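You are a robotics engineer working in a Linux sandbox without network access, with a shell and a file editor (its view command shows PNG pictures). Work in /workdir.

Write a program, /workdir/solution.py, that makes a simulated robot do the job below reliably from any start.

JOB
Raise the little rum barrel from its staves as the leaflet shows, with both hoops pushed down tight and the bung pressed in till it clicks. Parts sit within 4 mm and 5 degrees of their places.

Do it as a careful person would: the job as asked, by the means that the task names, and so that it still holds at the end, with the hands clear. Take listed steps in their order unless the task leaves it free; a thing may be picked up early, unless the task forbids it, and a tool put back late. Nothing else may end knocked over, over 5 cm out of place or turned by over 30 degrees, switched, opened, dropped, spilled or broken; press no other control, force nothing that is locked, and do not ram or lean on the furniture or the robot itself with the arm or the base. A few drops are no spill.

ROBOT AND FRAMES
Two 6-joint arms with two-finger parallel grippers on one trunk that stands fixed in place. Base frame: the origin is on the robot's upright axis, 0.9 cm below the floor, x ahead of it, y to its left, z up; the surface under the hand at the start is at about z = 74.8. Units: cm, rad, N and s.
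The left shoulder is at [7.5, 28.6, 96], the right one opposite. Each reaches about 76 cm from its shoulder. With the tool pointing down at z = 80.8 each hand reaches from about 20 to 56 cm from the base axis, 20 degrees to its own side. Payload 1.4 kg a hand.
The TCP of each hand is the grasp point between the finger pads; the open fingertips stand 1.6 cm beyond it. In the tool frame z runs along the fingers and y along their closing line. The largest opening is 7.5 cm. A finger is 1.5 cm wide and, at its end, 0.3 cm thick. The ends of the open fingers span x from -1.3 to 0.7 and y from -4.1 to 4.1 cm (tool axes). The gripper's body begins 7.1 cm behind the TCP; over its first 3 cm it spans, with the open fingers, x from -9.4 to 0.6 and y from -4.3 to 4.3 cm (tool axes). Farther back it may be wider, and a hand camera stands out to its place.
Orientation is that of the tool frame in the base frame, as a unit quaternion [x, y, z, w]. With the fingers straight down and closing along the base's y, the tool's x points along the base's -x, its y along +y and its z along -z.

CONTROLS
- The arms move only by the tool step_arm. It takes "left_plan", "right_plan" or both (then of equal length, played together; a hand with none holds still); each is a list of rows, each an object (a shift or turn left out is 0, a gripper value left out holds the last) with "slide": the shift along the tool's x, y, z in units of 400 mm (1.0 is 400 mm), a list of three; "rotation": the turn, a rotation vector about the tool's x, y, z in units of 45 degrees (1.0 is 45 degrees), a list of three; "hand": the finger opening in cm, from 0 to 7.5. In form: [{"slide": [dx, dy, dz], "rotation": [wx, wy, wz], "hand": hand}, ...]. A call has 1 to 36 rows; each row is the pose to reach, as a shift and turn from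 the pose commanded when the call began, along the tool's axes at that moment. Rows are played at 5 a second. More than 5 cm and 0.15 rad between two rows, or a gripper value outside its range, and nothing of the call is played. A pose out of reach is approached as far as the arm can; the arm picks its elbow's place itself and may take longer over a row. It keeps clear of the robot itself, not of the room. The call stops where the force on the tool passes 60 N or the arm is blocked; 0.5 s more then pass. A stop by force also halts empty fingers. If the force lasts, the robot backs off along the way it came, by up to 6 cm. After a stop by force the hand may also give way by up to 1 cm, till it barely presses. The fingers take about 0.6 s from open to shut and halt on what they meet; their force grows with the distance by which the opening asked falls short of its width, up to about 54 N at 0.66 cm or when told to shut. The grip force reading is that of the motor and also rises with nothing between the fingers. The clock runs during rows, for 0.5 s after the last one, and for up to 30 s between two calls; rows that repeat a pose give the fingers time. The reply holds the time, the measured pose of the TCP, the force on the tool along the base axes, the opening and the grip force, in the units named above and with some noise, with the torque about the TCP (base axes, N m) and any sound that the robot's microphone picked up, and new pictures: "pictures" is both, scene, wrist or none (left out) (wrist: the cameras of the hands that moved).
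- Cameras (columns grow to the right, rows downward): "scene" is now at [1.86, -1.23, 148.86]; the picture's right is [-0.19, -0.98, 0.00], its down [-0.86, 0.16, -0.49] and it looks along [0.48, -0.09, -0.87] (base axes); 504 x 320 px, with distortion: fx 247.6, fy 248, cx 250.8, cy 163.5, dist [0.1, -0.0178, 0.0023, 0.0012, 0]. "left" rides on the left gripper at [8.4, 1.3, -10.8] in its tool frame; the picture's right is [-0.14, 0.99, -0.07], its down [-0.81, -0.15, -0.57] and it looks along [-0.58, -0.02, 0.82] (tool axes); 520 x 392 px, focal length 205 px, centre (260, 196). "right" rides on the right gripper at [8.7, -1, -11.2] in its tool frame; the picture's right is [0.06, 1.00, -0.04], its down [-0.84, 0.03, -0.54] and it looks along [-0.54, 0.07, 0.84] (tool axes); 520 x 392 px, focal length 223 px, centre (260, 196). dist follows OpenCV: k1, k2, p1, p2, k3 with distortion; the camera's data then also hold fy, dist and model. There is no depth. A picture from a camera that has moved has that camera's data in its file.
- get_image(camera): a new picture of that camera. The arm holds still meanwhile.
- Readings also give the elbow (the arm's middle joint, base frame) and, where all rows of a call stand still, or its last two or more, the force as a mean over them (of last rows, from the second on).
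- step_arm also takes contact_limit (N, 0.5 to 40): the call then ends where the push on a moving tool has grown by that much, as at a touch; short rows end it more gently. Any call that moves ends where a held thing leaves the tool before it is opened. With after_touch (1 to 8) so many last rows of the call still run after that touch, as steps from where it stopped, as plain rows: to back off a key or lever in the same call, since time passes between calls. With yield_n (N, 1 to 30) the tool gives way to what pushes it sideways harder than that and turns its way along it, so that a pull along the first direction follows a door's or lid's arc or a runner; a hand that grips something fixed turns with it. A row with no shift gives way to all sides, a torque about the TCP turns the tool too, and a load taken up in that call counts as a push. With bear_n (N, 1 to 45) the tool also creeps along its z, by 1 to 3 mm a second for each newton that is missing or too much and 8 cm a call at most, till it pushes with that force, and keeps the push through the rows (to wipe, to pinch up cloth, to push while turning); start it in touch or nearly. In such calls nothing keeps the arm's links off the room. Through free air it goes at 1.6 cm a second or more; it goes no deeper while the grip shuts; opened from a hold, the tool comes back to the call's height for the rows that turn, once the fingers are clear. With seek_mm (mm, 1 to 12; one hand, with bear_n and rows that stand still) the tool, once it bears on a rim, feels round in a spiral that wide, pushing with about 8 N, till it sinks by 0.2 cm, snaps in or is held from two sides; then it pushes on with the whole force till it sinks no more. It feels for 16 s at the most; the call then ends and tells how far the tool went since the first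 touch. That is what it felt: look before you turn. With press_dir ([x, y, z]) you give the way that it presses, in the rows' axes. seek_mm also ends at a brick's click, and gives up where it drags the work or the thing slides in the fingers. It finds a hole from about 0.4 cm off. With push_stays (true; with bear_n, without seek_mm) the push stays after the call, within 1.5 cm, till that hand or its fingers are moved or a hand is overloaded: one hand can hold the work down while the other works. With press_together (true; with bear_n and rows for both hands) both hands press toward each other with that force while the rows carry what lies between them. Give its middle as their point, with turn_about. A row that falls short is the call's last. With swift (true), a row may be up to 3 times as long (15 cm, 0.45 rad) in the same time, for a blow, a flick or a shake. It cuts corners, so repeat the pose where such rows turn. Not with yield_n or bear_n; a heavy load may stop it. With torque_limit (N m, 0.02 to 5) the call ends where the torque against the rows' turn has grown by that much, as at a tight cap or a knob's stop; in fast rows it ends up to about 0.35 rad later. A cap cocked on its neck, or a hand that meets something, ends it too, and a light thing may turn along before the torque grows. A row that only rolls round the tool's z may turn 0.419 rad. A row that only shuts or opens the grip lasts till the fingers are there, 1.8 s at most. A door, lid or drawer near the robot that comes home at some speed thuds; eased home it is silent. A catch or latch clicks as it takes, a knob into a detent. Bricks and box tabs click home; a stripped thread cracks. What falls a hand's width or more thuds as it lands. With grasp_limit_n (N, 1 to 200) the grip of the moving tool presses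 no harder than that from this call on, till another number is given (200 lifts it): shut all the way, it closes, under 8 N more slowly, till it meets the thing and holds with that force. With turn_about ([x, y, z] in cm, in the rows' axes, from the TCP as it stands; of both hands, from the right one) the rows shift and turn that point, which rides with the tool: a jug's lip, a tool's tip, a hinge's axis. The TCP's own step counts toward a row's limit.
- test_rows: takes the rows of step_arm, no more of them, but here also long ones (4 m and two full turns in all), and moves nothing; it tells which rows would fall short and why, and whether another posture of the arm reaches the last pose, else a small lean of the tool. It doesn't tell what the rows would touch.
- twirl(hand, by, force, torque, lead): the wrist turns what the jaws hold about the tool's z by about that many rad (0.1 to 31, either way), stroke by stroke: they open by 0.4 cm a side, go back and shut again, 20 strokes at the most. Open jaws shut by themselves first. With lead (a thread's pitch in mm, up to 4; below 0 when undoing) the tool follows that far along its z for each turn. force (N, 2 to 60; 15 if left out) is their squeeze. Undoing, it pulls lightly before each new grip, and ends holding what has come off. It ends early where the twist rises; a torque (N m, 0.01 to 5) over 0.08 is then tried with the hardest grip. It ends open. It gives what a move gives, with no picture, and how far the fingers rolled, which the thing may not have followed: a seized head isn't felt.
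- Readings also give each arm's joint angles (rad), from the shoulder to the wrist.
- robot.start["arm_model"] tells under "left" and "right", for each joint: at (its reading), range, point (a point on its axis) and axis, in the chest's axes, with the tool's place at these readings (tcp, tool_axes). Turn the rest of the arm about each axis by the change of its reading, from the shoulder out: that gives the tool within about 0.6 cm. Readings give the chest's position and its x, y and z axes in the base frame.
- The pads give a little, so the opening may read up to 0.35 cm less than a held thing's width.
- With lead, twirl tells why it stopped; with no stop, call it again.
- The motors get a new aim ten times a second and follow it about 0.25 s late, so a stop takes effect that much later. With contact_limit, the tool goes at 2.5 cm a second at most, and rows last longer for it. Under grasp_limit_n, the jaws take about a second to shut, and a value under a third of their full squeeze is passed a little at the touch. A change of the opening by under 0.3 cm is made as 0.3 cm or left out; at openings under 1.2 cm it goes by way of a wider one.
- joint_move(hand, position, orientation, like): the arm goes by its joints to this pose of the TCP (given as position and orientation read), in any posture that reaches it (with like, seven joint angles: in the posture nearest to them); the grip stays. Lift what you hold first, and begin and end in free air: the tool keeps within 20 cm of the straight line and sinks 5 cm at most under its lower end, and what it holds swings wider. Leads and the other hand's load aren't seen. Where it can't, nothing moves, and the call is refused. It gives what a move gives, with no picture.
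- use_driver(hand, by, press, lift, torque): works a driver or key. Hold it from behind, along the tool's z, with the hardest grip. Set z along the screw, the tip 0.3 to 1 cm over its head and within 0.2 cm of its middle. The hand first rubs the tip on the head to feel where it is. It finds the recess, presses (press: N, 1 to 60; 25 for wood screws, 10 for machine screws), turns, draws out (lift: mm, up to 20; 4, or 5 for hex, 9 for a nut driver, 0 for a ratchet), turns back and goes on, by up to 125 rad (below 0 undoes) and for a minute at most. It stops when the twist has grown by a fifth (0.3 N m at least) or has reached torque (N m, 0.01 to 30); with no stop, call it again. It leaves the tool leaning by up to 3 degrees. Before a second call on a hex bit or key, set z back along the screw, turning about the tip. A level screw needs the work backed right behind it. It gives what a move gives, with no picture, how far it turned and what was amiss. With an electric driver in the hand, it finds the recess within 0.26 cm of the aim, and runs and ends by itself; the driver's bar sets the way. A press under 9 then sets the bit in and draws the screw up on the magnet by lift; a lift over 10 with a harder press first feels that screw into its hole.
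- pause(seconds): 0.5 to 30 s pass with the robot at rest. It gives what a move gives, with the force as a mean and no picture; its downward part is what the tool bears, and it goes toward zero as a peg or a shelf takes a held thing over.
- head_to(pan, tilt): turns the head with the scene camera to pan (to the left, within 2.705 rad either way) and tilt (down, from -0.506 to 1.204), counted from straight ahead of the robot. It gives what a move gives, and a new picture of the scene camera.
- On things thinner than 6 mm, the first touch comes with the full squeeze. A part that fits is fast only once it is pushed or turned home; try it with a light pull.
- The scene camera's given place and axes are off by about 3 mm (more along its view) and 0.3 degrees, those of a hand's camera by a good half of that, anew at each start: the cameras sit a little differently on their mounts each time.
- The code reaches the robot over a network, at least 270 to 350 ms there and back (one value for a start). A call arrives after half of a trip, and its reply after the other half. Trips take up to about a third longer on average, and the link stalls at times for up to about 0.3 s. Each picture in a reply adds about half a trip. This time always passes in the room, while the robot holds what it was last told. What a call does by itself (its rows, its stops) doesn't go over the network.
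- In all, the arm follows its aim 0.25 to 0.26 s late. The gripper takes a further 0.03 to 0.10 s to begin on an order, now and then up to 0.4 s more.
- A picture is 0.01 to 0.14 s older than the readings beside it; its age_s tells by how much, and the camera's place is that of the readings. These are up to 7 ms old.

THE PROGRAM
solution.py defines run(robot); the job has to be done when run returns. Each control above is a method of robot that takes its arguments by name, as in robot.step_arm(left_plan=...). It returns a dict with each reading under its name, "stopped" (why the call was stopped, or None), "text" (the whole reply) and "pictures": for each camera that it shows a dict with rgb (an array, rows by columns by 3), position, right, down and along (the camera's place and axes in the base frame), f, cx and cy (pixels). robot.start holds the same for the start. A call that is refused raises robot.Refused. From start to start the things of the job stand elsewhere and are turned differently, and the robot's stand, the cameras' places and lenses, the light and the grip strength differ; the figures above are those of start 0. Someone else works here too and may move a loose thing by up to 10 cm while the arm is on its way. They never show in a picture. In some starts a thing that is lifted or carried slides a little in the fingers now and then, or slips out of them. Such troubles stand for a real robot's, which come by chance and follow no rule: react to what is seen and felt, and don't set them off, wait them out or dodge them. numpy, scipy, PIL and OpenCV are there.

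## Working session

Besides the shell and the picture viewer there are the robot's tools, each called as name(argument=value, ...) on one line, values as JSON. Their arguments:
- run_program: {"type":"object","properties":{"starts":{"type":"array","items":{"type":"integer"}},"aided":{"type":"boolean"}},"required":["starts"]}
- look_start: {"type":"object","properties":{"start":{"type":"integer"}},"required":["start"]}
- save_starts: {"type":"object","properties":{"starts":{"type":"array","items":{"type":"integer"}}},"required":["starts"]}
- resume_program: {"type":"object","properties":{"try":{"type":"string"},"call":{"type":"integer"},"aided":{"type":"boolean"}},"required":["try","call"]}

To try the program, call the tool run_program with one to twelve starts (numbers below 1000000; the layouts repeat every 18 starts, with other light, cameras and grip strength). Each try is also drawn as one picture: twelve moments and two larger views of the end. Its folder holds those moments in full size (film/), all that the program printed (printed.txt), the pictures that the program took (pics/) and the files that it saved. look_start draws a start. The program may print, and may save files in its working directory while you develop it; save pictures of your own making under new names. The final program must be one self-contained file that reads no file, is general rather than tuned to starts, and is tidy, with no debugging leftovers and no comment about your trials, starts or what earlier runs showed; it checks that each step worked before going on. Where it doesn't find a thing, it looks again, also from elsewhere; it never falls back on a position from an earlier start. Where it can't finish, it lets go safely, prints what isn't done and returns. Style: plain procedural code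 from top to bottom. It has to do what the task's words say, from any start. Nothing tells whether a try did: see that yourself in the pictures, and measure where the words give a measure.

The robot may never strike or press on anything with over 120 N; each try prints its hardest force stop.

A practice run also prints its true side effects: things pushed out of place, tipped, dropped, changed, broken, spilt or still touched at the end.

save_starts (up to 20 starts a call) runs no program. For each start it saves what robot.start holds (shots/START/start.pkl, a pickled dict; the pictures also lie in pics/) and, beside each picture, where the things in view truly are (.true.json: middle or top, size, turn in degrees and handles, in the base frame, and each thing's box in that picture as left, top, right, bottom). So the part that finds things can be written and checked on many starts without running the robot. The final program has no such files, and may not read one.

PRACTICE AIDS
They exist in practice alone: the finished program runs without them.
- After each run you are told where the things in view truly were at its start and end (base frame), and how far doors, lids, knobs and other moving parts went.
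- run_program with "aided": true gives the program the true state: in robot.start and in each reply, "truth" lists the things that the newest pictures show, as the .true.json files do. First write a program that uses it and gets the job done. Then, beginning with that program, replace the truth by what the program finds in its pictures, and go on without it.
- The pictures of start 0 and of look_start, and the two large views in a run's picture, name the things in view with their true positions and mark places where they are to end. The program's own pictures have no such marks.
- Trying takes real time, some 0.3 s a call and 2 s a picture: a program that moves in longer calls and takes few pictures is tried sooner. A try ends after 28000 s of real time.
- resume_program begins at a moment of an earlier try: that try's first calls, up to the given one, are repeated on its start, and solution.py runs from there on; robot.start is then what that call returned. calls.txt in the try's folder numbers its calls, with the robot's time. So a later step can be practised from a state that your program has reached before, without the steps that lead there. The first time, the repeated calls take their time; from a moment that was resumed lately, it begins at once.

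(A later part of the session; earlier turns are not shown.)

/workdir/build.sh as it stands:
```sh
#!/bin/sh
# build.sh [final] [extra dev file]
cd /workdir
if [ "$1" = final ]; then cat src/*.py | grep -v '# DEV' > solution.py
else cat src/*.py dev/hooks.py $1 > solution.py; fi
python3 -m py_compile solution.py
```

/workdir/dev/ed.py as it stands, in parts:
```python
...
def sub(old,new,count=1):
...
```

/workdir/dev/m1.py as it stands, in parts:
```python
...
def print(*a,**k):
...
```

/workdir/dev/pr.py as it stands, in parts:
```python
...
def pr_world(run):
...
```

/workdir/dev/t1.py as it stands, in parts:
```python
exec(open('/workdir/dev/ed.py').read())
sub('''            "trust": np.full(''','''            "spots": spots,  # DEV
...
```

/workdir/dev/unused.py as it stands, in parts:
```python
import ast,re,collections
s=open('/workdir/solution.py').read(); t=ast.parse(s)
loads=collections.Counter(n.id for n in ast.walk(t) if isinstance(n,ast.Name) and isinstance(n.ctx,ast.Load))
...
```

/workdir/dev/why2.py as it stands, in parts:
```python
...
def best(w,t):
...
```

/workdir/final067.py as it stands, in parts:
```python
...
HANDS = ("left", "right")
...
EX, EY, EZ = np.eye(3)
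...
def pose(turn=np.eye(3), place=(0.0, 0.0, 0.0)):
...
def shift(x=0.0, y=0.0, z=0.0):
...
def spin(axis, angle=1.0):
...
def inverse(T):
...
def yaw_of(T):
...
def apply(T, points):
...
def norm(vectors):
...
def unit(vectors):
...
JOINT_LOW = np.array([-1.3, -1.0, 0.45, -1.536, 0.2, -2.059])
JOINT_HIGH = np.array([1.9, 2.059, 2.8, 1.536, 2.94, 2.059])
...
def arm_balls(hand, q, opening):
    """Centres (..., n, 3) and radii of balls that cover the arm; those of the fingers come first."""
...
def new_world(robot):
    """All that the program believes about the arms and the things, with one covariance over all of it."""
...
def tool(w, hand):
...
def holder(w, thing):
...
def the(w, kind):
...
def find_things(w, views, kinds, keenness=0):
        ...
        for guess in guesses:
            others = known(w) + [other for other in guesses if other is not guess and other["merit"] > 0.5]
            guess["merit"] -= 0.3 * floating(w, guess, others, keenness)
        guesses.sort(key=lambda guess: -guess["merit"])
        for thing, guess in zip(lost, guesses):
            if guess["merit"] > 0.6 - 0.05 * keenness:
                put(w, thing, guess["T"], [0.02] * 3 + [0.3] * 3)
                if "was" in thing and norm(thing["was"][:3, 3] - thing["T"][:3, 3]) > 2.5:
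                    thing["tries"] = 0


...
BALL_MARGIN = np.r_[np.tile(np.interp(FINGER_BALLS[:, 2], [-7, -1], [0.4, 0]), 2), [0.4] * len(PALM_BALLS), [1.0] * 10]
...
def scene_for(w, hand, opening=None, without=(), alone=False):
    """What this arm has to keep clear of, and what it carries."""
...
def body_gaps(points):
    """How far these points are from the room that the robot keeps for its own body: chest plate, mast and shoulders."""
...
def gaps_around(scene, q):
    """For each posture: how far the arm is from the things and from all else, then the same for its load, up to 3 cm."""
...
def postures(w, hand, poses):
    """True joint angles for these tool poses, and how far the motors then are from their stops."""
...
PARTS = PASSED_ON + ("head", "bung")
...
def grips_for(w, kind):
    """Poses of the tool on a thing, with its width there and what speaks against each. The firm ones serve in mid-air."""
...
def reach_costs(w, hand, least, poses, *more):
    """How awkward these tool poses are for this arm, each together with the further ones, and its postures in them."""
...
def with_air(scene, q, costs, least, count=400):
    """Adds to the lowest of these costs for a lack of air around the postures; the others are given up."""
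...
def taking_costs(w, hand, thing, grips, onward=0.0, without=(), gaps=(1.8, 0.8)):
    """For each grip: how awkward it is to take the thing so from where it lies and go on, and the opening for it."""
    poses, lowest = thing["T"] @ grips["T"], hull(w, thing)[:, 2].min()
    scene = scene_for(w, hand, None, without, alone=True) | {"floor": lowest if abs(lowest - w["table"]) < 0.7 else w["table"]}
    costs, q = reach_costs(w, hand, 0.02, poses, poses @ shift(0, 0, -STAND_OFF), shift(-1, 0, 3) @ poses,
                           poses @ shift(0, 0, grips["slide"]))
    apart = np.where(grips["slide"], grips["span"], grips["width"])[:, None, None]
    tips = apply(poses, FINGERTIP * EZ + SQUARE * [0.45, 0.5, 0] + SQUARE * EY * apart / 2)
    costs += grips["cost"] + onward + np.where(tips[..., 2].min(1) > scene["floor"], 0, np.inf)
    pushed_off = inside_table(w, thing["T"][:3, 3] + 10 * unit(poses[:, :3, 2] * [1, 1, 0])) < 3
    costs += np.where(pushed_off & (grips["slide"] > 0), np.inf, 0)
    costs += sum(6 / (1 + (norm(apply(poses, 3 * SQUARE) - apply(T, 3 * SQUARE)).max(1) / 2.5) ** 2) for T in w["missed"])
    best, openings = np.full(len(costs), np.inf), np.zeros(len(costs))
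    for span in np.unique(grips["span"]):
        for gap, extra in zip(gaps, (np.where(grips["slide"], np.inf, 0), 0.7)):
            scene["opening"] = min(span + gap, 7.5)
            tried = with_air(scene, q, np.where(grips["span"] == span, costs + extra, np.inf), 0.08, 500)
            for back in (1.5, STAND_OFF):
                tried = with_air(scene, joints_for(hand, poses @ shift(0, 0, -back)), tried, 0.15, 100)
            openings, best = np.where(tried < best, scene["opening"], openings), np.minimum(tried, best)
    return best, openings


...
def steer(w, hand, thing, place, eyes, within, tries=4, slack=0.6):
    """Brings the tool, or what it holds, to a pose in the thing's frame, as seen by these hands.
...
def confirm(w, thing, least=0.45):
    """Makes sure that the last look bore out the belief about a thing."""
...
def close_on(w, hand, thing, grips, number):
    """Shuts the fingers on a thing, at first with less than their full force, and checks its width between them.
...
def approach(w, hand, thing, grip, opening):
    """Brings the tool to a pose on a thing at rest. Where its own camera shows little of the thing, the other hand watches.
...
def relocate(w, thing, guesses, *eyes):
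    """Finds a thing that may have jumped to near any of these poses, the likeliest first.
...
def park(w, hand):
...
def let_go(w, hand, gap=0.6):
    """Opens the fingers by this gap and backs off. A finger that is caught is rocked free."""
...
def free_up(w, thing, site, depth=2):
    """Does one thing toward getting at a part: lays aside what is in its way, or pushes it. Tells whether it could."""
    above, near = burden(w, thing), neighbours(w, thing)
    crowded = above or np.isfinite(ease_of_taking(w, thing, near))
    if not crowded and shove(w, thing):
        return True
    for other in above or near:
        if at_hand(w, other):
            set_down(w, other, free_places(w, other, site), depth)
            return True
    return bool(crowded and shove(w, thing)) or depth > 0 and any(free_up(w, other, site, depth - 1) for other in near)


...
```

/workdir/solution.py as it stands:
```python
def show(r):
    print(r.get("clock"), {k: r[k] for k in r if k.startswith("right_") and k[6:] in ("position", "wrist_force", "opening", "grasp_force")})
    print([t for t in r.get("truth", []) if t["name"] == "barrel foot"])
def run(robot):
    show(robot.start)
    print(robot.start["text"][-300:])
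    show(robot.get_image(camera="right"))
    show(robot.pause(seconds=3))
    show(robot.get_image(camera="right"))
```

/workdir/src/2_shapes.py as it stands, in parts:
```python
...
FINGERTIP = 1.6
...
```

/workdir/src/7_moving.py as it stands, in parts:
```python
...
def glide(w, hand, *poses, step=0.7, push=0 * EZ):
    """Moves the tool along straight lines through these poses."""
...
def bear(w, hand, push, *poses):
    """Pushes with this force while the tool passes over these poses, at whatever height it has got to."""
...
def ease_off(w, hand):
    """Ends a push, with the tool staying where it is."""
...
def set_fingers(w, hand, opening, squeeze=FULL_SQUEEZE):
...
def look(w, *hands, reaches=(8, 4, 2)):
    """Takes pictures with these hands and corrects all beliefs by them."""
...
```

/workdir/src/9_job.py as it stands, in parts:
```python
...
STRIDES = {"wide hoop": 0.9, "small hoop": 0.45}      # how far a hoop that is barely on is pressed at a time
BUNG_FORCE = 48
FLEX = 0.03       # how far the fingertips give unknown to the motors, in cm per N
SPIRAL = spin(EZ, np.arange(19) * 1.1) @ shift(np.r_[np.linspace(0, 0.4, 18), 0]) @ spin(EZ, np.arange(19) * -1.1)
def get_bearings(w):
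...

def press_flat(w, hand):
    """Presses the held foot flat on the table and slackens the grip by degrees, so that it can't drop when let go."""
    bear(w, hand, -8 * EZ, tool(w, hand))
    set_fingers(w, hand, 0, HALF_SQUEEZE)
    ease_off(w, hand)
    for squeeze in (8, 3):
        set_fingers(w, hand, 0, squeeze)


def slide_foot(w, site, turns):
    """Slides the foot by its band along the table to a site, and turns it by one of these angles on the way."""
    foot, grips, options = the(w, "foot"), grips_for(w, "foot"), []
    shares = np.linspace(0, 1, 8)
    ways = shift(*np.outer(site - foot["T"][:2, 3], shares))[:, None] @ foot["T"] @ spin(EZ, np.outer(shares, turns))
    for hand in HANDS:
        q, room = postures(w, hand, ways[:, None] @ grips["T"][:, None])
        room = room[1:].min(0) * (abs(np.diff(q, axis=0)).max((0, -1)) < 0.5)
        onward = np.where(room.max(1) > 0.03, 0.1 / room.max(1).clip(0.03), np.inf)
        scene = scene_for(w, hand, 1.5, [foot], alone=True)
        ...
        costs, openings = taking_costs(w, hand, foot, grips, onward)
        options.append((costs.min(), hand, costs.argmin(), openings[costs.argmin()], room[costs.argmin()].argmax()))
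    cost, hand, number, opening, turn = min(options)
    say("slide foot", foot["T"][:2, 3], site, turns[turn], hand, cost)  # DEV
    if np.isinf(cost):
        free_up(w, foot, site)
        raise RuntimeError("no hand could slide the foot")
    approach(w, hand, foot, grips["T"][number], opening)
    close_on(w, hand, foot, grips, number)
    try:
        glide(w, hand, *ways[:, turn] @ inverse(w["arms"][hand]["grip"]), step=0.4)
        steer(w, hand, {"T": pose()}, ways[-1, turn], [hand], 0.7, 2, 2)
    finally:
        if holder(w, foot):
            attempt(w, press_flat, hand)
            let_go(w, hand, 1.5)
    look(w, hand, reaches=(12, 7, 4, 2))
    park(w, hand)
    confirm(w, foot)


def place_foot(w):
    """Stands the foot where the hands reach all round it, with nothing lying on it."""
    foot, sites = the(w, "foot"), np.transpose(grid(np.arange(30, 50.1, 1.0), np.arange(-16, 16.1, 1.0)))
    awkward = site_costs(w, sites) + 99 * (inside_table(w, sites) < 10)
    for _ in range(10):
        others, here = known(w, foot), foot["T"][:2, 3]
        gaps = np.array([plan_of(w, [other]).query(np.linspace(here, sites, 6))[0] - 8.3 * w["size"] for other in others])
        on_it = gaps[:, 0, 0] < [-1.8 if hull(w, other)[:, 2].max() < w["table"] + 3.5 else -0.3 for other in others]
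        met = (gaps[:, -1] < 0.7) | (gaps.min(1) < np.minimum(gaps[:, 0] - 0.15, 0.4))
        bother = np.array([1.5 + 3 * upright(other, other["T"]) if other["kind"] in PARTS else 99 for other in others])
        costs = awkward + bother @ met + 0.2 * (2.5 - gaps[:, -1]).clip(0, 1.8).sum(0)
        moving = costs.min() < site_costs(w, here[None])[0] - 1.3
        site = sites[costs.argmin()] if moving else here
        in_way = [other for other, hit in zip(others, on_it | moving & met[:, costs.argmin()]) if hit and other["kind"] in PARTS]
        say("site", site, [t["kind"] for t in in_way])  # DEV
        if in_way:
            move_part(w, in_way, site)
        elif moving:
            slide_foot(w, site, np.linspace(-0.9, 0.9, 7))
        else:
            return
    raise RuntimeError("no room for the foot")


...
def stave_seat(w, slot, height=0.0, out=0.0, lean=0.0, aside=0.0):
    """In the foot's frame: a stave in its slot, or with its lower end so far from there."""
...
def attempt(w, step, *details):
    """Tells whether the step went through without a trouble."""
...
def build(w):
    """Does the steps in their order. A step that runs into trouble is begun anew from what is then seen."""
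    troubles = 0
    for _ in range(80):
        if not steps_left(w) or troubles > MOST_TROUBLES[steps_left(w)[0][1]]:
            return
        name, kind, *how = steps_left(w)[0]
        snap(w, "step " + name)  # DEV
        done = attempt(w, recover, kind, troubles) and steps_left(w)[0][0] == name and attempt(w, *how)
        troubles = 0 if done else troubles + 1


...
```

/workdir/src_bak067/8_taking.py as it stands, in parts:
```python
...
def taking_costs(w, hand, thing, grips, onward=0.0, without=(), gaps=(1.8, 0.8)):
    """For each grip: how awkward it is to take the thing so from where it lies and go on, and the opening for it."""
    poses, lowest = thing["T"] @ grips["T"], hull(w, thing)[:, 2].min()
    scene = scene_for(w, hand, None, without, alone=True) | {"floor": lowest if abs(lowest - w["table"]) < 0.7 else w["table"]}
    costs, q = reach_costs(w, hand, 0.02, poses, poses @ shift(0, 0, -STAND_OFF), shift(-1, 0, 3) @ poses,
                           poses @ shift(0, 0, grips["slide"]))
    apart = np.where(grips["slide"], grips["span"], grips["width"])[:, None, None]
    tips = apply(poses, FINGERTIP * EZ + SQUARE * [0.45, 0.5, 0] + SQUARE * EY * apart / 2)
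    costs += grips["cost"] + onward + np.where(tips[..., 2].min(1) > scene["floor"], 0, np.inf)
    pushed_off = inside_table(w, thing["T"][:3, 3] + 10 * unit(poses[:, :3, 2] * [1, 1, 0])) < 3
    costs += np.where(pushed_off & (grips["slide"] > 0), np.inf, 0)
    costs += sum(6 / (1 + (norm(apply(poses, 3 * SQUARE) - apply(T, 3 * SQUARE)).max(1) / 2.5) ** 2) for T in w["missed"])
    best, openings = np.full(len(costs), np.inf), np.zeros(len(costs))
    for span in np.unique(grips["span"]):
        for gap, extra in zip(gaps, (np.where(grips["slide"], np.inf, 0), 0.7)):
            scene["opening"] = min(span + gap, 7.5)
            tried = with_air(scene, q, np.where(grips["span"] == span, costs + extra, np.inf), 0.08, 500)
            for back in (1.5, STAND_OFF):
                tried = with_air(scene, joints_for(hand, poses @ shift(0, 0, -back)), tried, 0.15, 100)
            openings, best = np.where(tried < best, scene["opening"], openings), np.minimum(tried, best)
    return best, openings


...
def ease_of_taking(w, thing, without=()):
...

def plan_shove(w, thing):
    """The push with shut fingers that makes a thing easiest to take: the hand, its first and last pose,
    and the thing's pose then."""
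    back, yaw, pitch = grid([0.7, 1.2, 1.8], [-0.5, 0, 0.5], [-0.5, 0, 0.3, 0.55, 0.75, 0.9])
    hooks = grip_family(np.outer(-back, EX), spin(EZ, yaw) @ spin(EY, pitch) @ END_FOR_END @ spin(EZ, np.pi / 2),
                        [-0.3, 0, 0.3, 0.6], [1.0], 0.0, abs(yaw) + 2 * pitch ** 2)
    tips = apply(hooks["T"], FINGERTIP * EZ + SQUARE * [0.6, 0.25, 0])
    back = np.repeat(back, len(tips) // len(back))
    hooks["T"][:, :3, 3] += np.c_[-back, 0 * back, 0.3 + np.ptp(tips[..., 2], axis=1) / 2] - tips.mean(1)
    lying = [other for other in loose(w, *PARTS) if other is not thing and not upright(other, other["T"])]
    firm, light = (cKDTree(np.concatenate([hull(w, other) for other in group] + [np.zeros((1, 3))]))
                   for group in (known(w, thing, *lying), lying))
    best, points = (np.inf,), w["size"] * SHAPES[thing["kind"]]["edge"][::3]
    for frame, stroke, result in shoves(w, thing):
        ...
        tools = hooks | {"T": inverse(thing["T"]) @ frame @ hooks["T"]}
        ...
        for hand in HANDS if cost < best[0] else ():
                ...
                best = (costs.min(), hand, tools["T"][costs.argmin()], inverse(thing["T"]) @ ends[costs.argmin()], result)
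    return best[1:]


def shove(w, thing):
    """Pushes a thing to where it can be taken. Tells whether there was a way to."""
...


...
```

```bash
cd /workdir; cp final067.py solution.py; grep -l "rivets were not" runs/*/printed.txt | tr '\n' ' '; echo; grep -l "no hand could slide" runs/*/printed.txt | tr '\n' ' '; ls runs/*/printed.txt | wc -l; grep -n "BAND_HEIGHT\|GROOVE_HEIGHT =\|WEIGHTS" src/*.py | head -20; grep -n -A14 "def foot_shape" src/*.py; grep -n -A16 "def arm_balls" src/*.py; cat > /tmp/c188.py <<'E'
exec(open('/workdir/dev/pr.py').read())
w,V=pr_world('67_188')
b=the(w,'bung'); blocks=[t for t in w['things'] if t['kind']=='stave block']; leaf=[the(w,'leaflet')]
parts=[t for t in w['things'] if t['kind'] in PARTS and t is not b]
G=grips_for(w,'bung'); h='right'
P=b['T']@G['T']; c,q=reach_costs(w,h,0.02,P); ok=np.flatnonzero(np.isfinite(c))
sc=scene_for(w,h,3.3,parts,alone=True); g=gaps_around(sc,q[ok]); room=postures(w,h,P[ok])[1]
C,R=arm_balls(h,q[ok],3.3); R=R+BALL_MARGIN
for k in np.argsort(-g[:,0])[:24]:
    print(P[ok[k],:3,2],P[ok[k],:3,0],g[k,:2],room[k].round(2),'floor',(C[k,:,2]-w['table']-R).min().round(2),'body',(body_gaps(C[k]+1.5*EX)-R).min().round(2),(body_gaps(C[k]+1.5*EX)-R).argmin(),(sc['points'].query(C[k])[0]-R).argmin(),G['cost'][ok[k]].round(1))
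print(q[ok[k]],JOINT_LOW,JOINT_HIGH)
E
python /tmp/c188.py; cat dev/x0.py; cat /tmp/x1.py | head -60
```

```text
runs/037_start34/printed.txt runs/039_start28/printed.txt runs/040_start37/printed.txt runs/041_start55/printed.txt runs/041_start69/printed.txt runs/044_start76/printed.txt runs/044_start80/printed.txt runs/046_start105/printed.txt runs/046_start94/printed.txt runs/049_start127/printed.txt runs/056_start128/printed.txt runs/057_start159/printed.txt runs/057_start165/printed.txt runs/059_start177/printed.txt runs/067_start182/printed.txt 
203
src/2_shapes.py:81:GROOVE_HEIGHT, BAND_HEIGHT = 2.15, 4.92
src/2_shapes.py:106:    "foot": solid([lathe([(0, 0), (8.2, 0), (8.2, 1.77), (7.82, GROOVE_HEIGHT), (5.72, GROOVE_HEIGHT), (6.29, BAND_HEIGHT),
src/2_shapes.py:107:                          (6.1, BAND_HEIGHT), (5.55, GROOVE_HEIGHT), (4.2, GROOVE_HEIGHT)],
src/2_shapes.py:120:WEIGHTS = {"oak stave": 0.5, "tap stave": 0.6, "wide hoop": 0.7, "small hoop": 0.55, "head": 0.4, "bung": 0.1,
src/7_moving.py:146:        return (push + WEIGHTS[arm["held"]["kind"]] * EZ) @ jacobian(hand, q, (T @ arm["grip"])[:3, 3])[3:] / STIFFNESS
src/8_taking.py:83:    lower, upper, height = HOOPS.get(kind, (5.28, 6.29, BAND_HEIGHT))
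src/9_job.py:188:    radius, foot = np.interp(z, [GROOVE_HEIGHT, BAND_HEIGHT], [5.72, 6.29]), the(w, "foot")["T"]
src/2_shapes.py:157:def arm_balls(hand, q, opening):
src/2_shapes.py-158-    """Centres (..., n, 3) and radii of balls that cover the arm; those of the fingers come first."""
src/2_shapes.py-159-    T, points, axes = arm_frames(hand, q)
src/2_shapes.py-160-    finger = FINGER_BALLS + [0, opening / 2, 0, 0]
src/2_shapes.py-161-    tool = np.concatenate([finger, finger * [1, -1, 1, 1], PALM_BALLS])
src/2_shapes.py-162-    shoulder, elbow, knuckle, wrist = (points[..., k, :] for k in (1, 2, 3, 4))
src/2_shapes.py-163-    ahead = -SIDE[hand] * axes[..., 4, :]
src/2_shapes.py-164-    links = [(wrist + 6.5 * ahead, 4.2), ((wrist + knuckle) / 2 + 4 * ahead, 4.0), (knuckle, 4.8), (elbow, 6.5)]
src/2_shapes.py-165-    links += [(elbow + share * (knuckle - elbow), 4.5) for share in (0.2, 0.4, 0.6, 0.8)]
src/2_shapes.py-166-    links += [(shoulder + share * (elbow - shoulder), 4.0) for share in (0.55, 0.75)]
src/2_shapes.py-167-    return (np.concatenate([apply(T, tool[:, :3]), np.stack([centre for centre, _ in links], -2)], -2),
src/2_shapes.py-168-            np.r_[tool[:, 3], [radius for _, radius in links]])
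[ 0.53  0.74 -0.42] [-0.53 -0.11 -0.84] [ 0.34 -3.7 ] 0.04 floor -3.7 body 7.32 86 24 3.3
[ 0.58  0.6  -0.55] [-0.24  0.77  0.59] [ 0.29 -1.78] 0.05 floor -1.78 body 7.25 86 32 4.9
[ 0.39  0.85 -0.37] [ 0.46 -0.52 -0.72] [ 0.26 -3.35] 0.14 floor -3.35 body 7.16 86 2 4.7
[ 0.55  0.75 -0.37] [-0.67  0.13 -0.73] [ 0.25 -3.51] 0.05 floor -3.51 body 7.38 86 34 4.7
[ 0.53  0.78 -0.34] [-0.45  0.6   0.66] [ 0.25 -4.32] 0.02 floor -4.32 body 5.86 86 32 5.9
[ 0.62  0.25 -0.75] [-0.38  0.93 -0.01] [0.22 0.12] 0.04 floor 0.12 body 7.09 86 56 4.6
[ 0.55  0.66 -0.51] [-0.39  0.74  0.54] [ 0.21 -1.98] 0.07 floor -1.98 body 7.31 86 32 5.4
[ 0.6   0.35 -0.72] [-0.3   0.93  0.2 ] [0.2  0.07] 0.08 floor 0.07 body 7.06 86 56 4.7
[ 0.65  0.25 -0.72] [-0.54  0.81 -0.22] [0.2  0.02] 0.04 floor 0.02 body 7.08 86 33 4.6
[ 0.63  0.58 -0.51] [-0.29  0.79  0.54] [ 0.19 -2.  ] 0.09 floor -2.0 body 7.21 86 32 5.4
[ 0.57  0.52 -0.64] [-0.34  0.86  0.39] [0.19 0.04] 0.08 floor 0.04 body 7.23 86 32 5.0
[ 0.31  0.89 -0.34] [ 0.59 -0.46 -0.66] [ 0.12 -3.21] 0.08 floor -3.21 body 7.32 86 2 5.2
[ 0.57  0.45 -0.69] [-0.19  0.89  0.42] [0.1  0.17] 0.09 floor 0.17 body 7.12 86 56 4.5
[ 0.53  0.78 -0.34] [-0.71  0.19 -0.68] [ 0.09 -3.4 ] 0.02 floor -3.4 body 6.92 86 34 5.2
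[ 0.63  0.7  -0.34] [-0.68  0.28 -0.68] [ 0.09 -3.42] 0.14 floor -3.42 body 7.27 86 34 5.2
[ 0.63  0.44 -0.64] [-0.23  0.89  0.39] [0.05 0.04] 0.19 floor 0.04 body 6.97 86 56 5.0
[ 0.58  0.67 -0.46] [-0.76  0.24 -0.6 ] [ 0.05 -1.04] 0.03 floor -1.04 body 7.37 86 34 4.9
[ 0.37  0.78 -0.51] [ 0.46 -0.63 -0.63] [ 0.02 -0.77] 0.06 floor -0.77 body 7.17 86 22 4.4
[ 0.39  0.82 -0.43] [ 0.18 -0.52 -0.83] [-0.01 -3.59] 0.05 floor -3.59 body 7.27 86 22 3.3
[ 0.65  0.67 -0.37] [-0.64  0.22 -0.73] [-0.06 -3.53] 0.16 floor -3.53 body 7.16 86 27 4.7
[ 0.7   0.22 -0.68] [-0.55  0.77 -0.32] [-0.13 -0.02] 0.1 floor -0.02 body 6.9 86 76 4.6
[ 0.59  0.63 -0.5 ] [-0.74  0.18 -0.65] [-0.18 -0.96] 0.04 floor -0.96 body 7.28 86 27 4.4
[ 0.31  0.83 -0.47] [ 0.6  -0.55 -0.58] [-0.2  -0.83] 0.04 floor -0.83 body 7.28 86 31 4.9
[ 0.68  0.16 -0.72] [-0.43  0.87 -0.22] [-0.26  0.02] 0.08 floor 0.02 body 6.93 86 71 4.6
[0.31 1.3  0.81 0.26 1.63 1.31] [-1.3  -1.    0.45 -1.54  0.2  -2.06] [1.9  2.06 2.8  1.54 2.94 2.06]


def show(tag, r):
    f=[t for t in r.get("truth",[]) if t["name"]=="barrel foot"]
    print(tag, r["clock"], *[(t["centre"],t["tilt"],t["yaw"],t["foot_top_z"]) for t in f], r["left_position"], r["left_opening"], r["left_wrist_force"], r.get("stopped") or "")
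    return r
def mv(robot, r, v, turn=(0,0,0), n=2, **k):
    R=Rotation.from_quat(r["left_orientation"]).as_matrix()
    return robot.step_arm(left_plan=[{"slide":(np.array(v)@R/40*(i+1)/n).tolist(),"rotation":(np.array(turn)@R/45*(i+1)/n).tolist()} for i in range(n)],**k)
def hand(robot, x, sq=200):
    return robot.step_arm(left_plan=[{"hand": x}, {}], grasp_limit_n=sq)
whole=run
def run(robot):
    if robot.start["clock"] < 1: return whole(robot)
    trial(robot, robot.start)
def ft(r): return [t for t in r["truth"] if t["name"]=="barrel foot"][0]
def sunk(r): return ft(r)["foot_top_z"][0] < 73.4 and (ft(r)["centre"][2] < 76.3 or ft(r)["tilt"] > 12)
def brief(r): return "%.1f/%d" % (ft(r)["centre"][2]-76.5, ft(r)["tilt"])
def trial(robot, r):
    robot.start["pictures"]={h:robot.get_image(camera=h)["pictures"][h] for h in HANDS[::-1]}
    w=new_world(robot); L={"r":r}; nr=note_readings
    def note(w,rep):
        nr(w,rep)
        if "left_position" in rep: L["r"]=rep
    globals()["note_readings"]=note
    def b(): f=ft(L["r"]); return "%.1f/%.1f"%(f["centre"][2]-76.5,f["foot_top_z"][1]-f["foot_top_z"][0]-5.5)
    h="left"; arm=w["arms"][h]; foot=the(w,"foot"); w["table"]=73.7
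    def hold():
        f=ft(L["r"]); foot["T"]=shift(*np.array(f["centre"])+[0,0.5,-2.8]); arm.update(held=foot,width=0.3,grip=inverse(tool(w,h))@foot["T"])
    hold(); ease_off(w,h); T0=tool(w,h)
    for k in range(16):
        a=b(); bear(w,h,-8*EZ,tool(w,h)); a+=" P"+b(); set_fingers(w,h,0,20); ease_off(w,h); a+=" E"+b()
        for s in (8,3): set_fingers(w,h,0,s)
        a+=" S"+b()+" o%.2f"%arm["opening"]; set_fingers(w,h,1.8)
        if sunk(L["r"]): show("SUNK %d %s"%(k,a),L["r"]); return
        print(k,a,"z%.1f"%tool(w,h)[2,3],ft(L["r"])["centre"][:2],ft(L["r"])["yaw"])
        set_fingers(w,h,0); hold(); s=np.linspace(0,1,8); sg=1-2*(k%2)
        ways=shift(7*sg*s,0,(k>7)*(k%3)*0.5*s)@foot["T"]@spin(EZ,0.4*sg*s)@spin(w["dice"].normal(0,0.04,3))
        glide(w,h,*ways@inverse(arm["grip"]),step=0.4,push=-EZ*(1 if k<8 else -3))
        glide(w,h,ways[-1]@inverse(arm["grip"]))
    set_fingers(w,h,1.8)
```

```bash
cd /workdir; grep -n -A12 "^def put" src/*.py; sed -n 120,122p src/2_shapes.py; python - <<'E'
exec(open('/workdir/dev/ed.py').read())
sub('''def press_flat(w, hand):
    """Presses the held foot flat on the table and slackens the grip by degrees, so that it can't drop when let go."""
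    bear(w, hand, -8 * EZ, tool(w, hand))
    set_fingers(w, hand, 0, HALF_SQUEEZE)
    ease_off(w, hand)
    for squeeze in (8, 3):
        set_fingers(w, hand, 0, squeeze)


''','')
sub('''    """Slides the foot by its band along the table to a site, and turns it by one of these angles on the way."""''',
'''    """Slides the foot along the table to a site, and turns it by one of these angles on the way.
    Its band stays loose between the fingers, so that it keeps flat on the table."""''')
sub('''    close_on(w, hand, foot, grips, number)
    try:
        glide(w, hand, *ways[:, turn] @ inverse(w["arms"][hand]["grip"]), step=0.4)
        steer(w, hand, {"T": pose()}, ways[-1, turn], [hand], 0.7, 2, 2)
    finally:
        if holder(w, foot):
            attempt(w, press_flat, hand)
            let_go(w, hand, 1.5)
    look(w, hand, reaches=(12, 7, 4, 2))
''','''    set_fingers(w, hand, LOOSE_GRIP)
    w["arms"][hand].update(held=foot, width=LOOSE_GRIP)
    put(w, foot, foot["T"], [0.06] * 3 + [0.3] * 3)
    try:
        glide(w, hand, *ways[:, turn] @ inverse(w["arms"][hand]["grip"]), step=0.4)
    finally:
        tips = shift(*apply(tool(w, hand), FINGERTIP * EZ))
        let_go(w, hand, 1.2)
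    relocate(w, foot, tips @ spin(EZ, np.array([0, 0.15, -0.15, 0.3, -0.3, 0.5, -0.5])) @ inverse(tips) @ foot["T"], hand)
''')
sub('''BUNG_FORCE = 48
''','''LOOSE_GRIP = 0.8
BUNG_FORCE = 48
''')
E
./build.sh final; cat >> solution.py <<'E'


def run(robot):
    robot.start["pictures"]={h:robot.get_image(camera=h)["pictures"][h] for h in HANDS}
    w=new_world(robot); L={"log":[]}; nr=note_readings
    def note(w,rep):
        nr(w,rep)
        f=[t for t in rep.get("truth",[]) if t["name"]=="barrel foot"]
        if f:
            L["f"]=f[0]
            if "left_position" in rep: L["log"].append("%.1f/%.1f"%(f[0]["foot_top_z"][1]-f[0]["foot_top_z"][0],min(rep["left_opening"],rep["right_opening"])))
    globals()["note_readings"]=note
    get_bearings(w); foot=the(w,"foot")
    for site,turns in (((40,2),np.linspace(-0.9,0.9,7)),((39,7),np.linspace(-0.9,0.9,7)),(None,[1.3,1.6,1.9]),((45,5),np.linspace(-0.9,0.9,7)),((38,5),np.linspace(-0.9,0.9,7)),((44,3),[0.]),(None,[1.3,1.6,1.9]),((38,4),np.linspace(-0.9,0.9,7))):
        L["log"]=[]; y0=L["f"]["yaw"]; b0=yaw_of(foot["T"])
        ok=attempt(w,slide_foot,np.array(site,float) if site else foot["T"][:2,3],turns)
        print(site,ok,L["f"]["centre"],L["f"]["tilt"],"turn",L["f"]["yaw"]-y0,None if foot["T"] is None else (foot["T"][:3,3].round(1).tolist(),round(np.degrees(yaw_of(foot["T"])-b0)),round(float(foot["support"]),2))," ".join(L["log"][-7:]))
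        if not ok: attempt(w,recover,"foot",1)
E
```

```text
src/6_finding.py:297:def put(w, thing, T, spread):
src/6_finding.py-298-    """Believes the thing to be at this pose, give or take the spread."""
src/6_finding.py-299-    thing["T"], hand = T, holder(w, thing)
src/6_finding.py-300-    forget(w, thing["terms"], spread)
src/6_finding.py-301-    if hand:
src/6_finding.py-302-        w["arms"][hand]["grip"] = inverse(tool(w, hand)) @ T
src/6_finding.py-303-
src/6_finding.py-304-
src/6_finding.py-305-def lose(thing):
src/6_finding.py-306-    thing.update(was=thing["T"], T=None, seat=None, sought=0, ends=0, tap=np.zeros(2), kind=thing["kind"].replace("tap", "oak"))
src/6_finding.py-307-
src/6_finding.py-308-
src/6_finding.py-309-def tap_signs(w, views, things):
WEIGHTS = {"oak stave": 0.5, "tap stave": 0.6, "wide hoop": 0.7, "small hoop": 0.55, "head": 0.4, "bung": 0.1,
           "foot": -1.5}      # what the hand bears of each, in N; the foot is held down on the table
```

```bash
cd /workdir; cat > /tmp/d188.py <<'E'
exec(open('/workdir/dev/pr.py').read())
import inspect as I
src=open('/workdir/src/8_taking.py').read()
a=src.index('def plan_shove'); code=src[a:src.index('def shove(')]
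w,V=pr_world('67_188')
b=the(w,'bung')
F=shift(46.6,10.6,w['table'])
w2=w|{'things':[t for t in w['things'] if t['kind'] not in PARTS or t is b]+[{"kind":"oak stave","T":F@stave_seat(w,k),"seat":k} for k in range(8)]}
for name,c in (('old',code),('slant',code.replace('[-0.3, 0, 0.3, 0.6]','[-0.3, 0, 0.3, 0.6, 0.8]')),('back',code.replace('[0.7, 1.2, 1.8]','[0.7, 1.2, 1.8, 3.4]')),('neg',code.replace('[-0.5, 0, 0.3, 0.55','[-0.8, -0.5, 0, 0.3, 0.55'))):
    exec(c.replace('return best[1:]','return best'))
    for W in (w,w2):
        t0=time.time(); p=plan_shove(W,b)
        print(name,round(time.time()-t0),p[0] if len(p)<2 else (round(p[0],1),p[1],(b['T']@p[2])[:3,2],(b['T']@p[2])[:3,0],p[4][:3,3],ease_of_taking(W,b|{'T':p[4]},[b])),flush=True)
for W in (w,w2):
  for x in (66,70,73):
    print(x,[round(float(ease_of_taking(W,b|{'T':shift(x,y,w['table'])},[b])),1) for y in (-16,-12,-9,-6,-3,0,4)],flush=True)
E
(timeout 280 python /tmp/d188.py > /tmp/d188.txt 2>&1 &) ; sleep 1
```

```text
(no output)
```

resume_program(try="067_start183", call=2, aided=true)

```text
start 183: the program ran to its end; ended at 510 s after 216 calls; force stops 0; side effects: none; picture: runs/071_start183/film.png
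truly, at the start (base frame, cm): barrel foot middle [45.2, 3.3, 76.9], turned 6.0 degrees; tap stave middle [31.6, 22.2, 82.9], turned -89.0 degrees; oak stave middle [22.5, 21.7, 75.6], turned 93.0 degrees; oak stave middle [57.3, 33.4, 75.6], turned -56.0 degrees; oak stave middle [59.4, 18.7, 75.5], turned 30.0 degrees; oak stave middle [24.2, -1.7, 75.5], turned 27.0 degrees; oak stave middle [25.1, -13.2, 75.6], turned -149.0 degrees; oak stave middle [57.0, 5.9, 75.5], turned 173.0 degrees; oak stave middle [59.7, -7.6, 75.6], turned 162.0 degrees; wide hoop middle [50.0, -34.1, 75.3], turned 28.0 degrees; small hoop middle [36.1, 41.3, 75.1], turned -139.0 degrees; barrel head middle [25.2, 11.4, 75.6], turned -67.0 degrees; barrel bung middle [46.7, -20.2, 75.8], turned -70.0 degrees; stave block middle [43.2, -12.5, 75.9], turned -89.0 degrees; bung block middle [33.5, -29.3, 75.5], turned -59.0 degrees; stave block middle [42.3, 22.5, 75.9], turned -88.0 degrees
truly, at the end (base frame, cm): barrel foot middle [38.9, 6.2, 76.9], turned -12.0 degrees; tap stave middle [31.6, 22.2, 82.9], turned -89.0 degrees; oak stave middle [22.5, 21.7, 75.6], turned 93.0 degrees; oak stave middle [57.3, 33.4, 75.6], turned -56.0 degrees; oak stave middle [59.4, 18.7, 75.5], turned 30.0 degrees; oak stave middle [24.2, -1.7, 75.5], turned 27.0 degrees; oak stave middle [25.1, -13.2, 75.6], turned -149.0 degrees; oak stave middle [57.0, 5.9, 75.5], turned 173.0 degrees; oak stave middle [59.7, -7.6, 75.6], turned 162.0 degrees; wide hoop middle [50.0, -34.1, 75.3], turned 28.0 degrees; small hoop middle [36.1, 41.3, 75.1], turned -139.0 degrees; barrel head middle [25.2, 11.4, 75.6], turned -67.0 degrees; barrel bung middle [46.7, -20.2, 75.8], turned -70.0 degrees;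 bung block middle [33.5, -29.3, 75.5], turned -59.0 degrees; stave block middle [42.3, 22.5, 75.9], turned -88.0 degrees; stave block middle [43.2, -12.5, 75.9], turned -89.0 degrees
(40, 2) True [43.5, 2.3, 76.9] 0 turn 2.0 ([43.3, 2.2, 74.8], 5, 0.86) 5.1/2.1 5.1/0.7 5.1/0.8 5.1/2.0 5.1/2.0 5.1/2.0 5.1/2.0
(39, 7) True [41.5, 5.9, 76.9] 0 turn -15.0 ([41.3, 5.9, 74.8], -16, 0.86) 5.1/2.0 5.1/0.8 5.1/0.8 5.1/2.0 5.1/2.0 5.1/2.0 5.1/2.0
None True [41.4, 5.9, 76.9] 0 turn 1.0 ([41.3, 5.9, 74.8], 76, 0.69) 5.1/0.8 5.1/0.8 5.1/2.0 5.1/2.0 5.1/2.0 5.1/2.0 5.1/2.0
(45, 5) True [43.9, 5.3, 76.9] 0 turn -20.0 ([43.8, 5.3, 74.8], -6, 0.86) 5.1/0.9 5.1/0.9 5.1/2.0 5.1/2.0 5.1/2.0 5.1/2.0 5.1/2.0
(38, 5) True [40.4, 6.2, 76.9] 0 turn 18.0 ([40.3, 6.2, 74.8], 53, 0.77) 5.1/2.0 5.1/0.8 5.1/0.8 5.1/2.0 5.1/2.0 5.1/2.0 5.1/2.0
(44, 3) True [41.1, 4.2, 76.9] 0 turn 7.0 ([41.0, 4.2, 74.8], 15, 0.88) 5.1/2.0 5.1/0.8 5.1/0.8 5.1/2.0 5.1/2.0 5.1/2.0 5.1/2.0
Trouble: the foot is not where it was thought to be
None False [42.6, 9.3, 76.9] 0 turn -3.0 None 5.1/2.0 5.1/2.0
(38, 4) True [38.9, 6.2, 76.9] 0 turn -8.0 ([38.8, 6.2, 74.8], -9, 0.83) 5.1/0.0 5.1/0.0 5.1/0.0 5.1/0.0 5.1/0.0 5.1/0.0 5.1/0.0
```

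```bash
cd /workdir; cp solution.py /tmp/bench071.py; cp final067.py solution.py; cat /tmp/d188.txt
```

```text
old 4 inf
old 4 inf
slant 5 inf
slant 4 inf
back 4 inf
back 4 inf
neg 4 (np.float64(19.1), 'right', array([ 0.66,  0.27, -0.7 ]), array([-0.38,  0.92, -0.  ]), array([73.76, -4.51, 74.74]), np.float64(inf))
neg 4 (np.float64(19.1), 'right', array([ 0.66,  0.27, -0.7 ]), array([-0.38,  0.92, -0.  ]), array([73.76, -4.51, 74.74]), np.float64(inf))
66 [1.6, 1.7, 4.0, inf, 6.4, inf, 3.5]
70 [3.8, 4.4, 6.0, 8.9, inf, inf, inf]
73 [6.8, 8.5, inf, inf, inf, inf, inf]
66 [1.6, 1.7, 4.0, inf, inf, 4.1, 3.6]
70 [3.8, 4.4, 6.0, 8.9, inf, inf, inf]
73 [6.8, 7.6, inf, inf, inf, inf, inf]
```

```bash
cd /workdir; grep -n '"tries"\|tries=0' src/*.py; grep -n -A2 "^def unit" src/1*.py; for f in runs/0[4-6]*/printed.txt; do grep -q "Not done" $f || grep -c "^Trouble" $f; done | sort -n | tail -8 | tr '\n' ' '; python - <<'E'
exec(open('/workdir/dev/ed.py').read())
s=open('/workdir/src/9_job.py').read()
a,b=s.index('def slide_foot'),s.index('def place_foot')
s=s[:a]+'''def press_flat(w, hand):
    """Presses the gripped foot on the table and slackens the grip by degrees, so that it settles before it is let go."""
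    bear(w, hand, -8 * EZ, tool(w, hand))
    set_fingers(w, hand, 0, HALF_SQUEEZE)
    ease_off(w, hand)
    for squeeze in (8, 3):
        set_fingers(w, hand, 0, squeeze)


def slide_foot(w, site, turns=(0,)):
    """Slides the foot by its band along the table to a site, and turns it by one of these angles on the way.
    Where the band runs across the way, it stays loose between the fingers, so that the foot keeps flat."""
    foot, grips, options = the(w, "foot"), grips_for(w, "foot"), []
    shares, way = np.linspace(0, 1, 8), site - foot["T"][:2, 3]
    ways = shift(*np.outer(way, shares))[:, None] @ foot["T"] @ spin(EZ, np.outer(shares, turns))
    leading = unit(apply(foot["T"] @ grips["T"], FINGERTIP * EZ)[:, :2] - foot["T"][:2, 3]) @ way / max(norm(way), 0.1)
    slack = abs(leading) > 0.9
    for hand in HANDS:
        q, room = postures(w, hand, ways[:, None] @ grips["T"][:, None])
        room = room[1:].min(0) * (abs(np.diff(q, axis=0)).max((0, -1)) < 0.5)
        onward = np.where(room.max(1) > 0.03, 0.1 / room.max(1).clip(0.03), np.inf)
        onward += np.where(slack, 20 * (1 - abs(leading)) - leading, 9)
        scene = scene_for(w, hand, 1.5, [foot], alone=True)
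        for stage in q[1::2, np.arange(len(room)), room.argmax(1)]:
            onward = with_air(scene, stage, onward, 0.3)
        costs, openings = taking_costs(w, hand, foot, grips, onward)
        options.append((costs.min(), hand, costs.argmin(), openings[costs.argmin()], room[costs.argmin()].argmax()))
    cost, hand, number, opening, turn = min(options)
    say("slide foot", foot["T"][:2, 3], site, turns[turn], hand, cost, leading[number])  # DEV
    if np.isinf(cost):
        free_up(w, foot, site)
        raise RuntimeError("no hand could slide the foot")
    approach(w, hand, foot, grips["T"][number], opening)
    if slack[number]:
        set_fingers(w, hand, LOOSE_GRIP)
        w["arms"][hand].update(held=foot, width=LOOSE_GRIP, grip=inverse(tool(w, hand)) @ foot["T"])
    else:
        close_on(w, hand, foot, grips, number)
    try:
        glide(w, hand, *ways[:, turn] @ inverse(w["arms"][hand]["grip"]), step=0.4)
        if not slack[number]:
            steer(w, hand, {"T": pose()}, ways[-1, turn], [hand], 0.7, 2, 2)
            press_flat(w, hand)
    finally:
        if holder(w, foot):
            let_go(w, hand, 1.3)
    tips = shift(*apply(foot["T"] @ grips["T"][number], FINGERTIP * EZ))
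    relocate(w, foot, tips @ spin(EZ, np.array([0, 0.15, -0.15, 0.3, -0.3])) @ inverse(tips) @ foot["T"], hand)
    park(w, hand)
    confirm(w, foot)


'''+s[b:]
open('/workdir/src/9_job.py','w').write(s)
sub('slide_foot(w, site, np.linspace(-0.9, 0.9, 7))','slide_foot(w, site)')
sub('costs + extra, np.inf), 0.08, 500)','costs + extra, np.inf), 0.08 - thing["leeway"], 500)')
sub('tried, 0.15, 100)','tried, 0.15 - thing["leeway"], 100)')
sub('''    thing["tries"] = 0
''','''    thing.update(tries=0, leeway=0)
''')
sub('''    """Does one thing toward getting at a part: lays aside what is in its way, or pushes it. Tells whether it could."""''',
'''    """Does one thing toward getting at a part: lays aside what is in its way, or pushes it. Tells whether it could.
    If not, the hand may pass closer to things for this part from then on."""''')
sub('''    return bool(crowded and shove(w, thing)) or depth > 0 and any(free_up(w, other, site, depth - 1) for other in near)''',
'''    if crowded and shove(w, thing) or depth > 0 and any(free_up(w, other, site, depth - 1) for other in near):
        return True
    thing["leeway"] = min(thing["leeway"] + 0.15, 0.45)
    return False''')
sub('for _ in range(80):','for _ in range(40):')
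E
grep -n '"tries": 0' src/*.py
```

```text
src/3_calibration.py:36:               "tries": 0, "ends": 0, "tap": np.zeros(2)} for number, kind in enumerate(KINDS)]
src/6_finding.py:285:                    thing["tries"] = 0
src/8_taking.py:250:    thing["tries"] += 1
src/8_taking.py:257:    thing["tries"] = 0
src/8_taking.py:426:        for hand in HANDS if not burden(w, thing) and thing["tries"] < 2 else ():
src/8_taking.py:446:            thing["tries"] = min(thing["tries"], 1)
src/8_taking.py:447:        badly_turned = [thing for thing in things if not thing["tries"] and at_hand(w, thing)]
70:def unit(vectors):
71-    return vectors / np.maximum(norm(vectors), 1e-9)[..., None]
72-
11 11 11 11 11 12 13 19 src/3_calibration.py:36:               "tries": 0, "ends": 0, "tap": np.zeros(2)} for number, kind in enumerate(KINDS)]Traceback (most recent call last):
  File "<stdin>", line 61, in <module>
  File "<string>", line 4, in sub
AssertionError: ('    thing["tries"] = 0\n', ['/workdir/src/6_finding.py', '/workdir/src/8_taking.py'], [1, 1])
```

```bash
cd /workdir; python - <<'E'
exec(open('/workdir/dev/ed.py').read())
sub('''    thing["tries"] = 0
    w["missed"].pop()
''','''    thing.update(tries=0, leeway=0)
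    w["missed"].pop()
''')
sub(' @ way / max(norm(way), 0.1)',' @ unit(way)')
sub('"tries": 0, "ends": 0','"tries": 0, "leeway": 0, "ends": 0')
sub('''    """Does one thing toward getting at a part: lays aside what is in its way, or pushes it. Tells whether it could."""''',
'''    """Does one thing toward getting at a part: lays aside what is in its way, or pushes it. Tells whether it could.
    If not, the hand may pass closer to things for this part from then on."""''')
sub('''    return bool(crowded and shove(w, thing)) or depth > 0 and any(free_up(w, other, site, depth - 1) for other in near)''',
'''    if crowded and shove(w, thing) or depth > 0 and any(free_up(w, other, site, depth - 1) for other in near):
        return True
    thing["leeway"] = min(thing["leeway"] + 0.15, 0.45)
    return False''')
sub('for _ in range(80):','for _ in range(45):')
E
./build.sh final; python dev/unused.py; python dev/wrap.py; ./build.sh final; cp solution.py final072.py; diff final067.py final072.py | grep -c '^[<>]'; grep -n "taking_costs(\|ease_of_taking(" final072.py | cut -c1-150; cat >> solution.py <<'E'


def run(robot):
    robot.start["pictures"]={h:robot.get_image(camera=h)["pictures"][h] for h in HANDS}
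    w=new_world(robot); L={"log":[]}; nr=note_readings
    def note(w,rep):
        nr(w,rep)
        for t in rep.get("truth",[]):
            L[t["name"]]=t
            if t["name"]=="barrel foot" and "left_position" in rep: L["log"].append("%.1f/%.1f"%(t["foot_top_z"][1]-t["foot_top_z"][0],min(rep["left_opening"],rep["right_opening"])))
    globals()["note_readings"]=note
    get_bearings(w); foot=the(w,"foot"); bung=the(w,"bung")
    for k in range(5):
        ok=attempt(w,move_part,[bung],foot["T"][:2,3]); t=L.get("barrel bung",{})
        print("bung",ok,bung["leeway"],t.get("centre"),t.get("tilt"),None if bung["T"] is None else bung["T"][:3,3].round(1))
        if not ok: attempt(w,recover,"foot",1); attempt(w,lay_aside)
        if bung["T"] is not None and bung["T"][0,3]<60: break
    for way in ((5,1),(-6,-1),(1,-4),(-1,3)):
        L["log"]=[]; site=foot["T"][:2,3]+way
        ok=attempt(w,slide_foot,site); f=L["barrel foot"]
        print(site.round(1),ok,f["centre"],f["tilt"],"yaw",f["yaw"],None if foot["T"] is None else (foot["T"][:3,3].round(1).tolist(),round(np.degrees(yaw_of(foot["T"]))),round(float(foot["support"]),2))," ".join(L["log"][-8:]))
        if not ok: attempt(w,recover,"foot",1)
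E
```

```text
undefined set()
once ['ij', 'down', 'along', 'position', 'cx', 'cy', 'block', 'rotation', 'meant', 'nearest']
51
1575:def taking_costs(w, hand, thing, grips, onward=0.0, without=(), gaps=(1.8, 0.8)):
1877:            costs, openings = taking_costs(w, hand, thing, grips, onward[hand])
1983:    anew = [min(30, *(taking_costs(later, side, thing | {"T": T}, grips, onward[side], [thing])[0].min() for side in HANDS))
1988:def ease_of_taking(w, thing, without=()):
1989:    return min(taking_costs(w, hand, thing, grips_for(w, thing["kind"]), 0, without)[0].min() for hand in HANDS)
1993:    return not burden(w, thing) and np.isfinite(ease_of_taking(w, thing))
2034:        cost += min(ease_of_taking(w, thing | {"T": result}, [thing]), 8) + 0.2 * abs(far - 40)
2041:            costs = taking_costs(w, hand, thing, tools, onward, gaps=[0])[0]
2076:    crowded = above or np.isfinite(ease_of_taking(w, thing, near))
2180:        costs, openings = taking_costs(w, hand, foot, grips, onward)
2231:    thing = min(things, key=lambda thing: len(burden(w, thing)) * 99 + min(ease_of_taking(w, thing), 50))
2244:        hard = [thing for thing in loose(w, *PARTS) if ease_of_taking(later, thing, neighbours(w, thing)) > 9]
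```

resume_program(try="067_start188", call=2, aided=true)

```text
start 188: the program ran to its end; ended at 167 s after 84 calls; force stops 0; side effects: none; picture: runs/072_start188/film.png
truly, at the start (base frame, cm): barrel foot middle [48.6, 11.8, 77.1], turned -74.0 degrees; tap stave middle [61.1, 29.8, 77.7], turned 6.0 degrees; oak stave middle [32.3, 17.5, 75.7], turned 25.0 degrees; oak stave middle [34.4, 38.5, 75.7], turned -80.0 degrees; oak stave middle [36.5, 32.2, 75.7], turned 90.0 degrees; oak stave middle [56.0, -15.7, 75.7], turned 102.0 degrees; oak stave middle [35.9, -8.5, 75.7], turned 130.0 degrees; oak stave middle [69.9, 15.8, 75.7], turned -176.0 degrees; oak stave middle [67.7, 3.1, 75.7], turned 107.0 degrees; wide hoop middle [45.8, 49.3, 75.5], turned -147.0 degrees; small hoop middle [72.1, -25.3, 75.3], turned -133.0 degrees; barrel head middle [34.0, 3.3, 75.7], turned 54.0 degrees; stave block middle [47.5, 26.1, 76.1], turned -79.0 degrees; stave block middle [55.2, -7.1, 78.2], turned -77.0 degrees; bung block middle [47.6, -23.9, 75.6], turned -135.0 degrees
truly, at the end (base frame, cm): barrel foot middle [48.6, 11.8, 77.1], turned -74.0 degrees; tap stave middle [61.1, 29.8, 77.7], turned 6.0 degrees; oak stave middle [32.3, 17.5, 75.7], turned 25.0 degrees; oak stave middle [34.4, 38.5, 75.7], turned -80.0 degrees; oak stave middle [36.5, 32.2, 75.7], turned 90.0 degrees; oak stave middle [56.0, -15.7, 75.7], turned 102.0 degrees; oak stave middle [35.9, -8.5, 75.7], turned 130.0 degrees; oak stave middle [69.9, 15.8, 75.7], turned -176.0 degrees; oak stave middle [67.7, 3.1, 75.7], turned 107.0 degrees; wide hoop middle [45.8, 49.3, 75.5], turned -147.0 degrees; small hoop middle [72.1, -25.3, 75.3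], turned -133.0 degrees; barrel head middle [34.0, 3.3, 75.7], turned 54.0 degrees; barrel bung middle [53.5, -28.6, 76.0], turned -59.0 degrees; stave block middle [47.5, 26.1, 76.1], turned -79.0 degrees; bung block middle [47.6, -23.9, 75.6], turned -135.0 degrees
bung True 0 [53.5, -28.6, 76.0] 0 [ 53.1 -28.9  75. ]
Trouble: operands could not be broadcast together with shapes (288,2,3) (2,) 
[53.3 12.5] False [48.6, 11.8, 77.1] 0 yaw -74.0 ([48.3, 11.5, 75.1], 16, 0.0) 
Trouble: operands could not be broadcast together with shapes (288,2,3) (2,) 
[42.3 10.5] False [48.6, 11.8, 77.1] 0 yaw -74.0 ([48.3, 11.5, 75.1], 16, 0.0) 
Trouble: operands could not be broadcast together with shapes (288,2,3) (2,) 
[49.3  7.5] False [48.6, 11.8, 77.1] 0 yaw -74.0 ([48.3, 11.5, 75.1], 16, 0.0) 
Trouble: operands could not be broadcast together with shapes (288,2,3) (2,) 
[47.3 14.5] False [48.6, 11.8, 77.1] 0 yaw -74.0 ([48.3, 11.5, 75.1], 16, 0.0)
```

```bash
cd /workdir; cp solution.py /tmp/bench072.py; cp final067.py solution.py
```

```text
(no output)
```

```bash
cd /workdir; python - <<'E'
exec(open('/workdir/dev/ed.py').read())
sub('unit(apply(foot["T"] @ grips["T"], FINGERTIP * EZ)[:, :2] - foot["T"][:2, 3])','unit((foot["T"] @ grips["T"] @ shift(0, 0, FINGERTIP) - foot["T"])[:, :2, 3])')
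E
./build.sh final; cp solution.py final072.py; python - <<'E'
s=open('/tmp/bench072.py').read(); t=s[s.rindex('\n\ndef run(robot)'):].replace('for k in range(5):','for k in range(0):')
t=t.replace('for way in ((5,1),(-6,-1),(1,-4),(-1,3)):','for way in ((5,1),(-6,-1),(1,-4),(-1,3),(0,0)):').replace('attempt(w,slide_foot,site)','attempt(w,slide_foot,site,(0,) if any(way) else [1.3,1.6,1.9])')
open('/workdir/solution.py','a').write(t)
E
```

```text
(no output)
```

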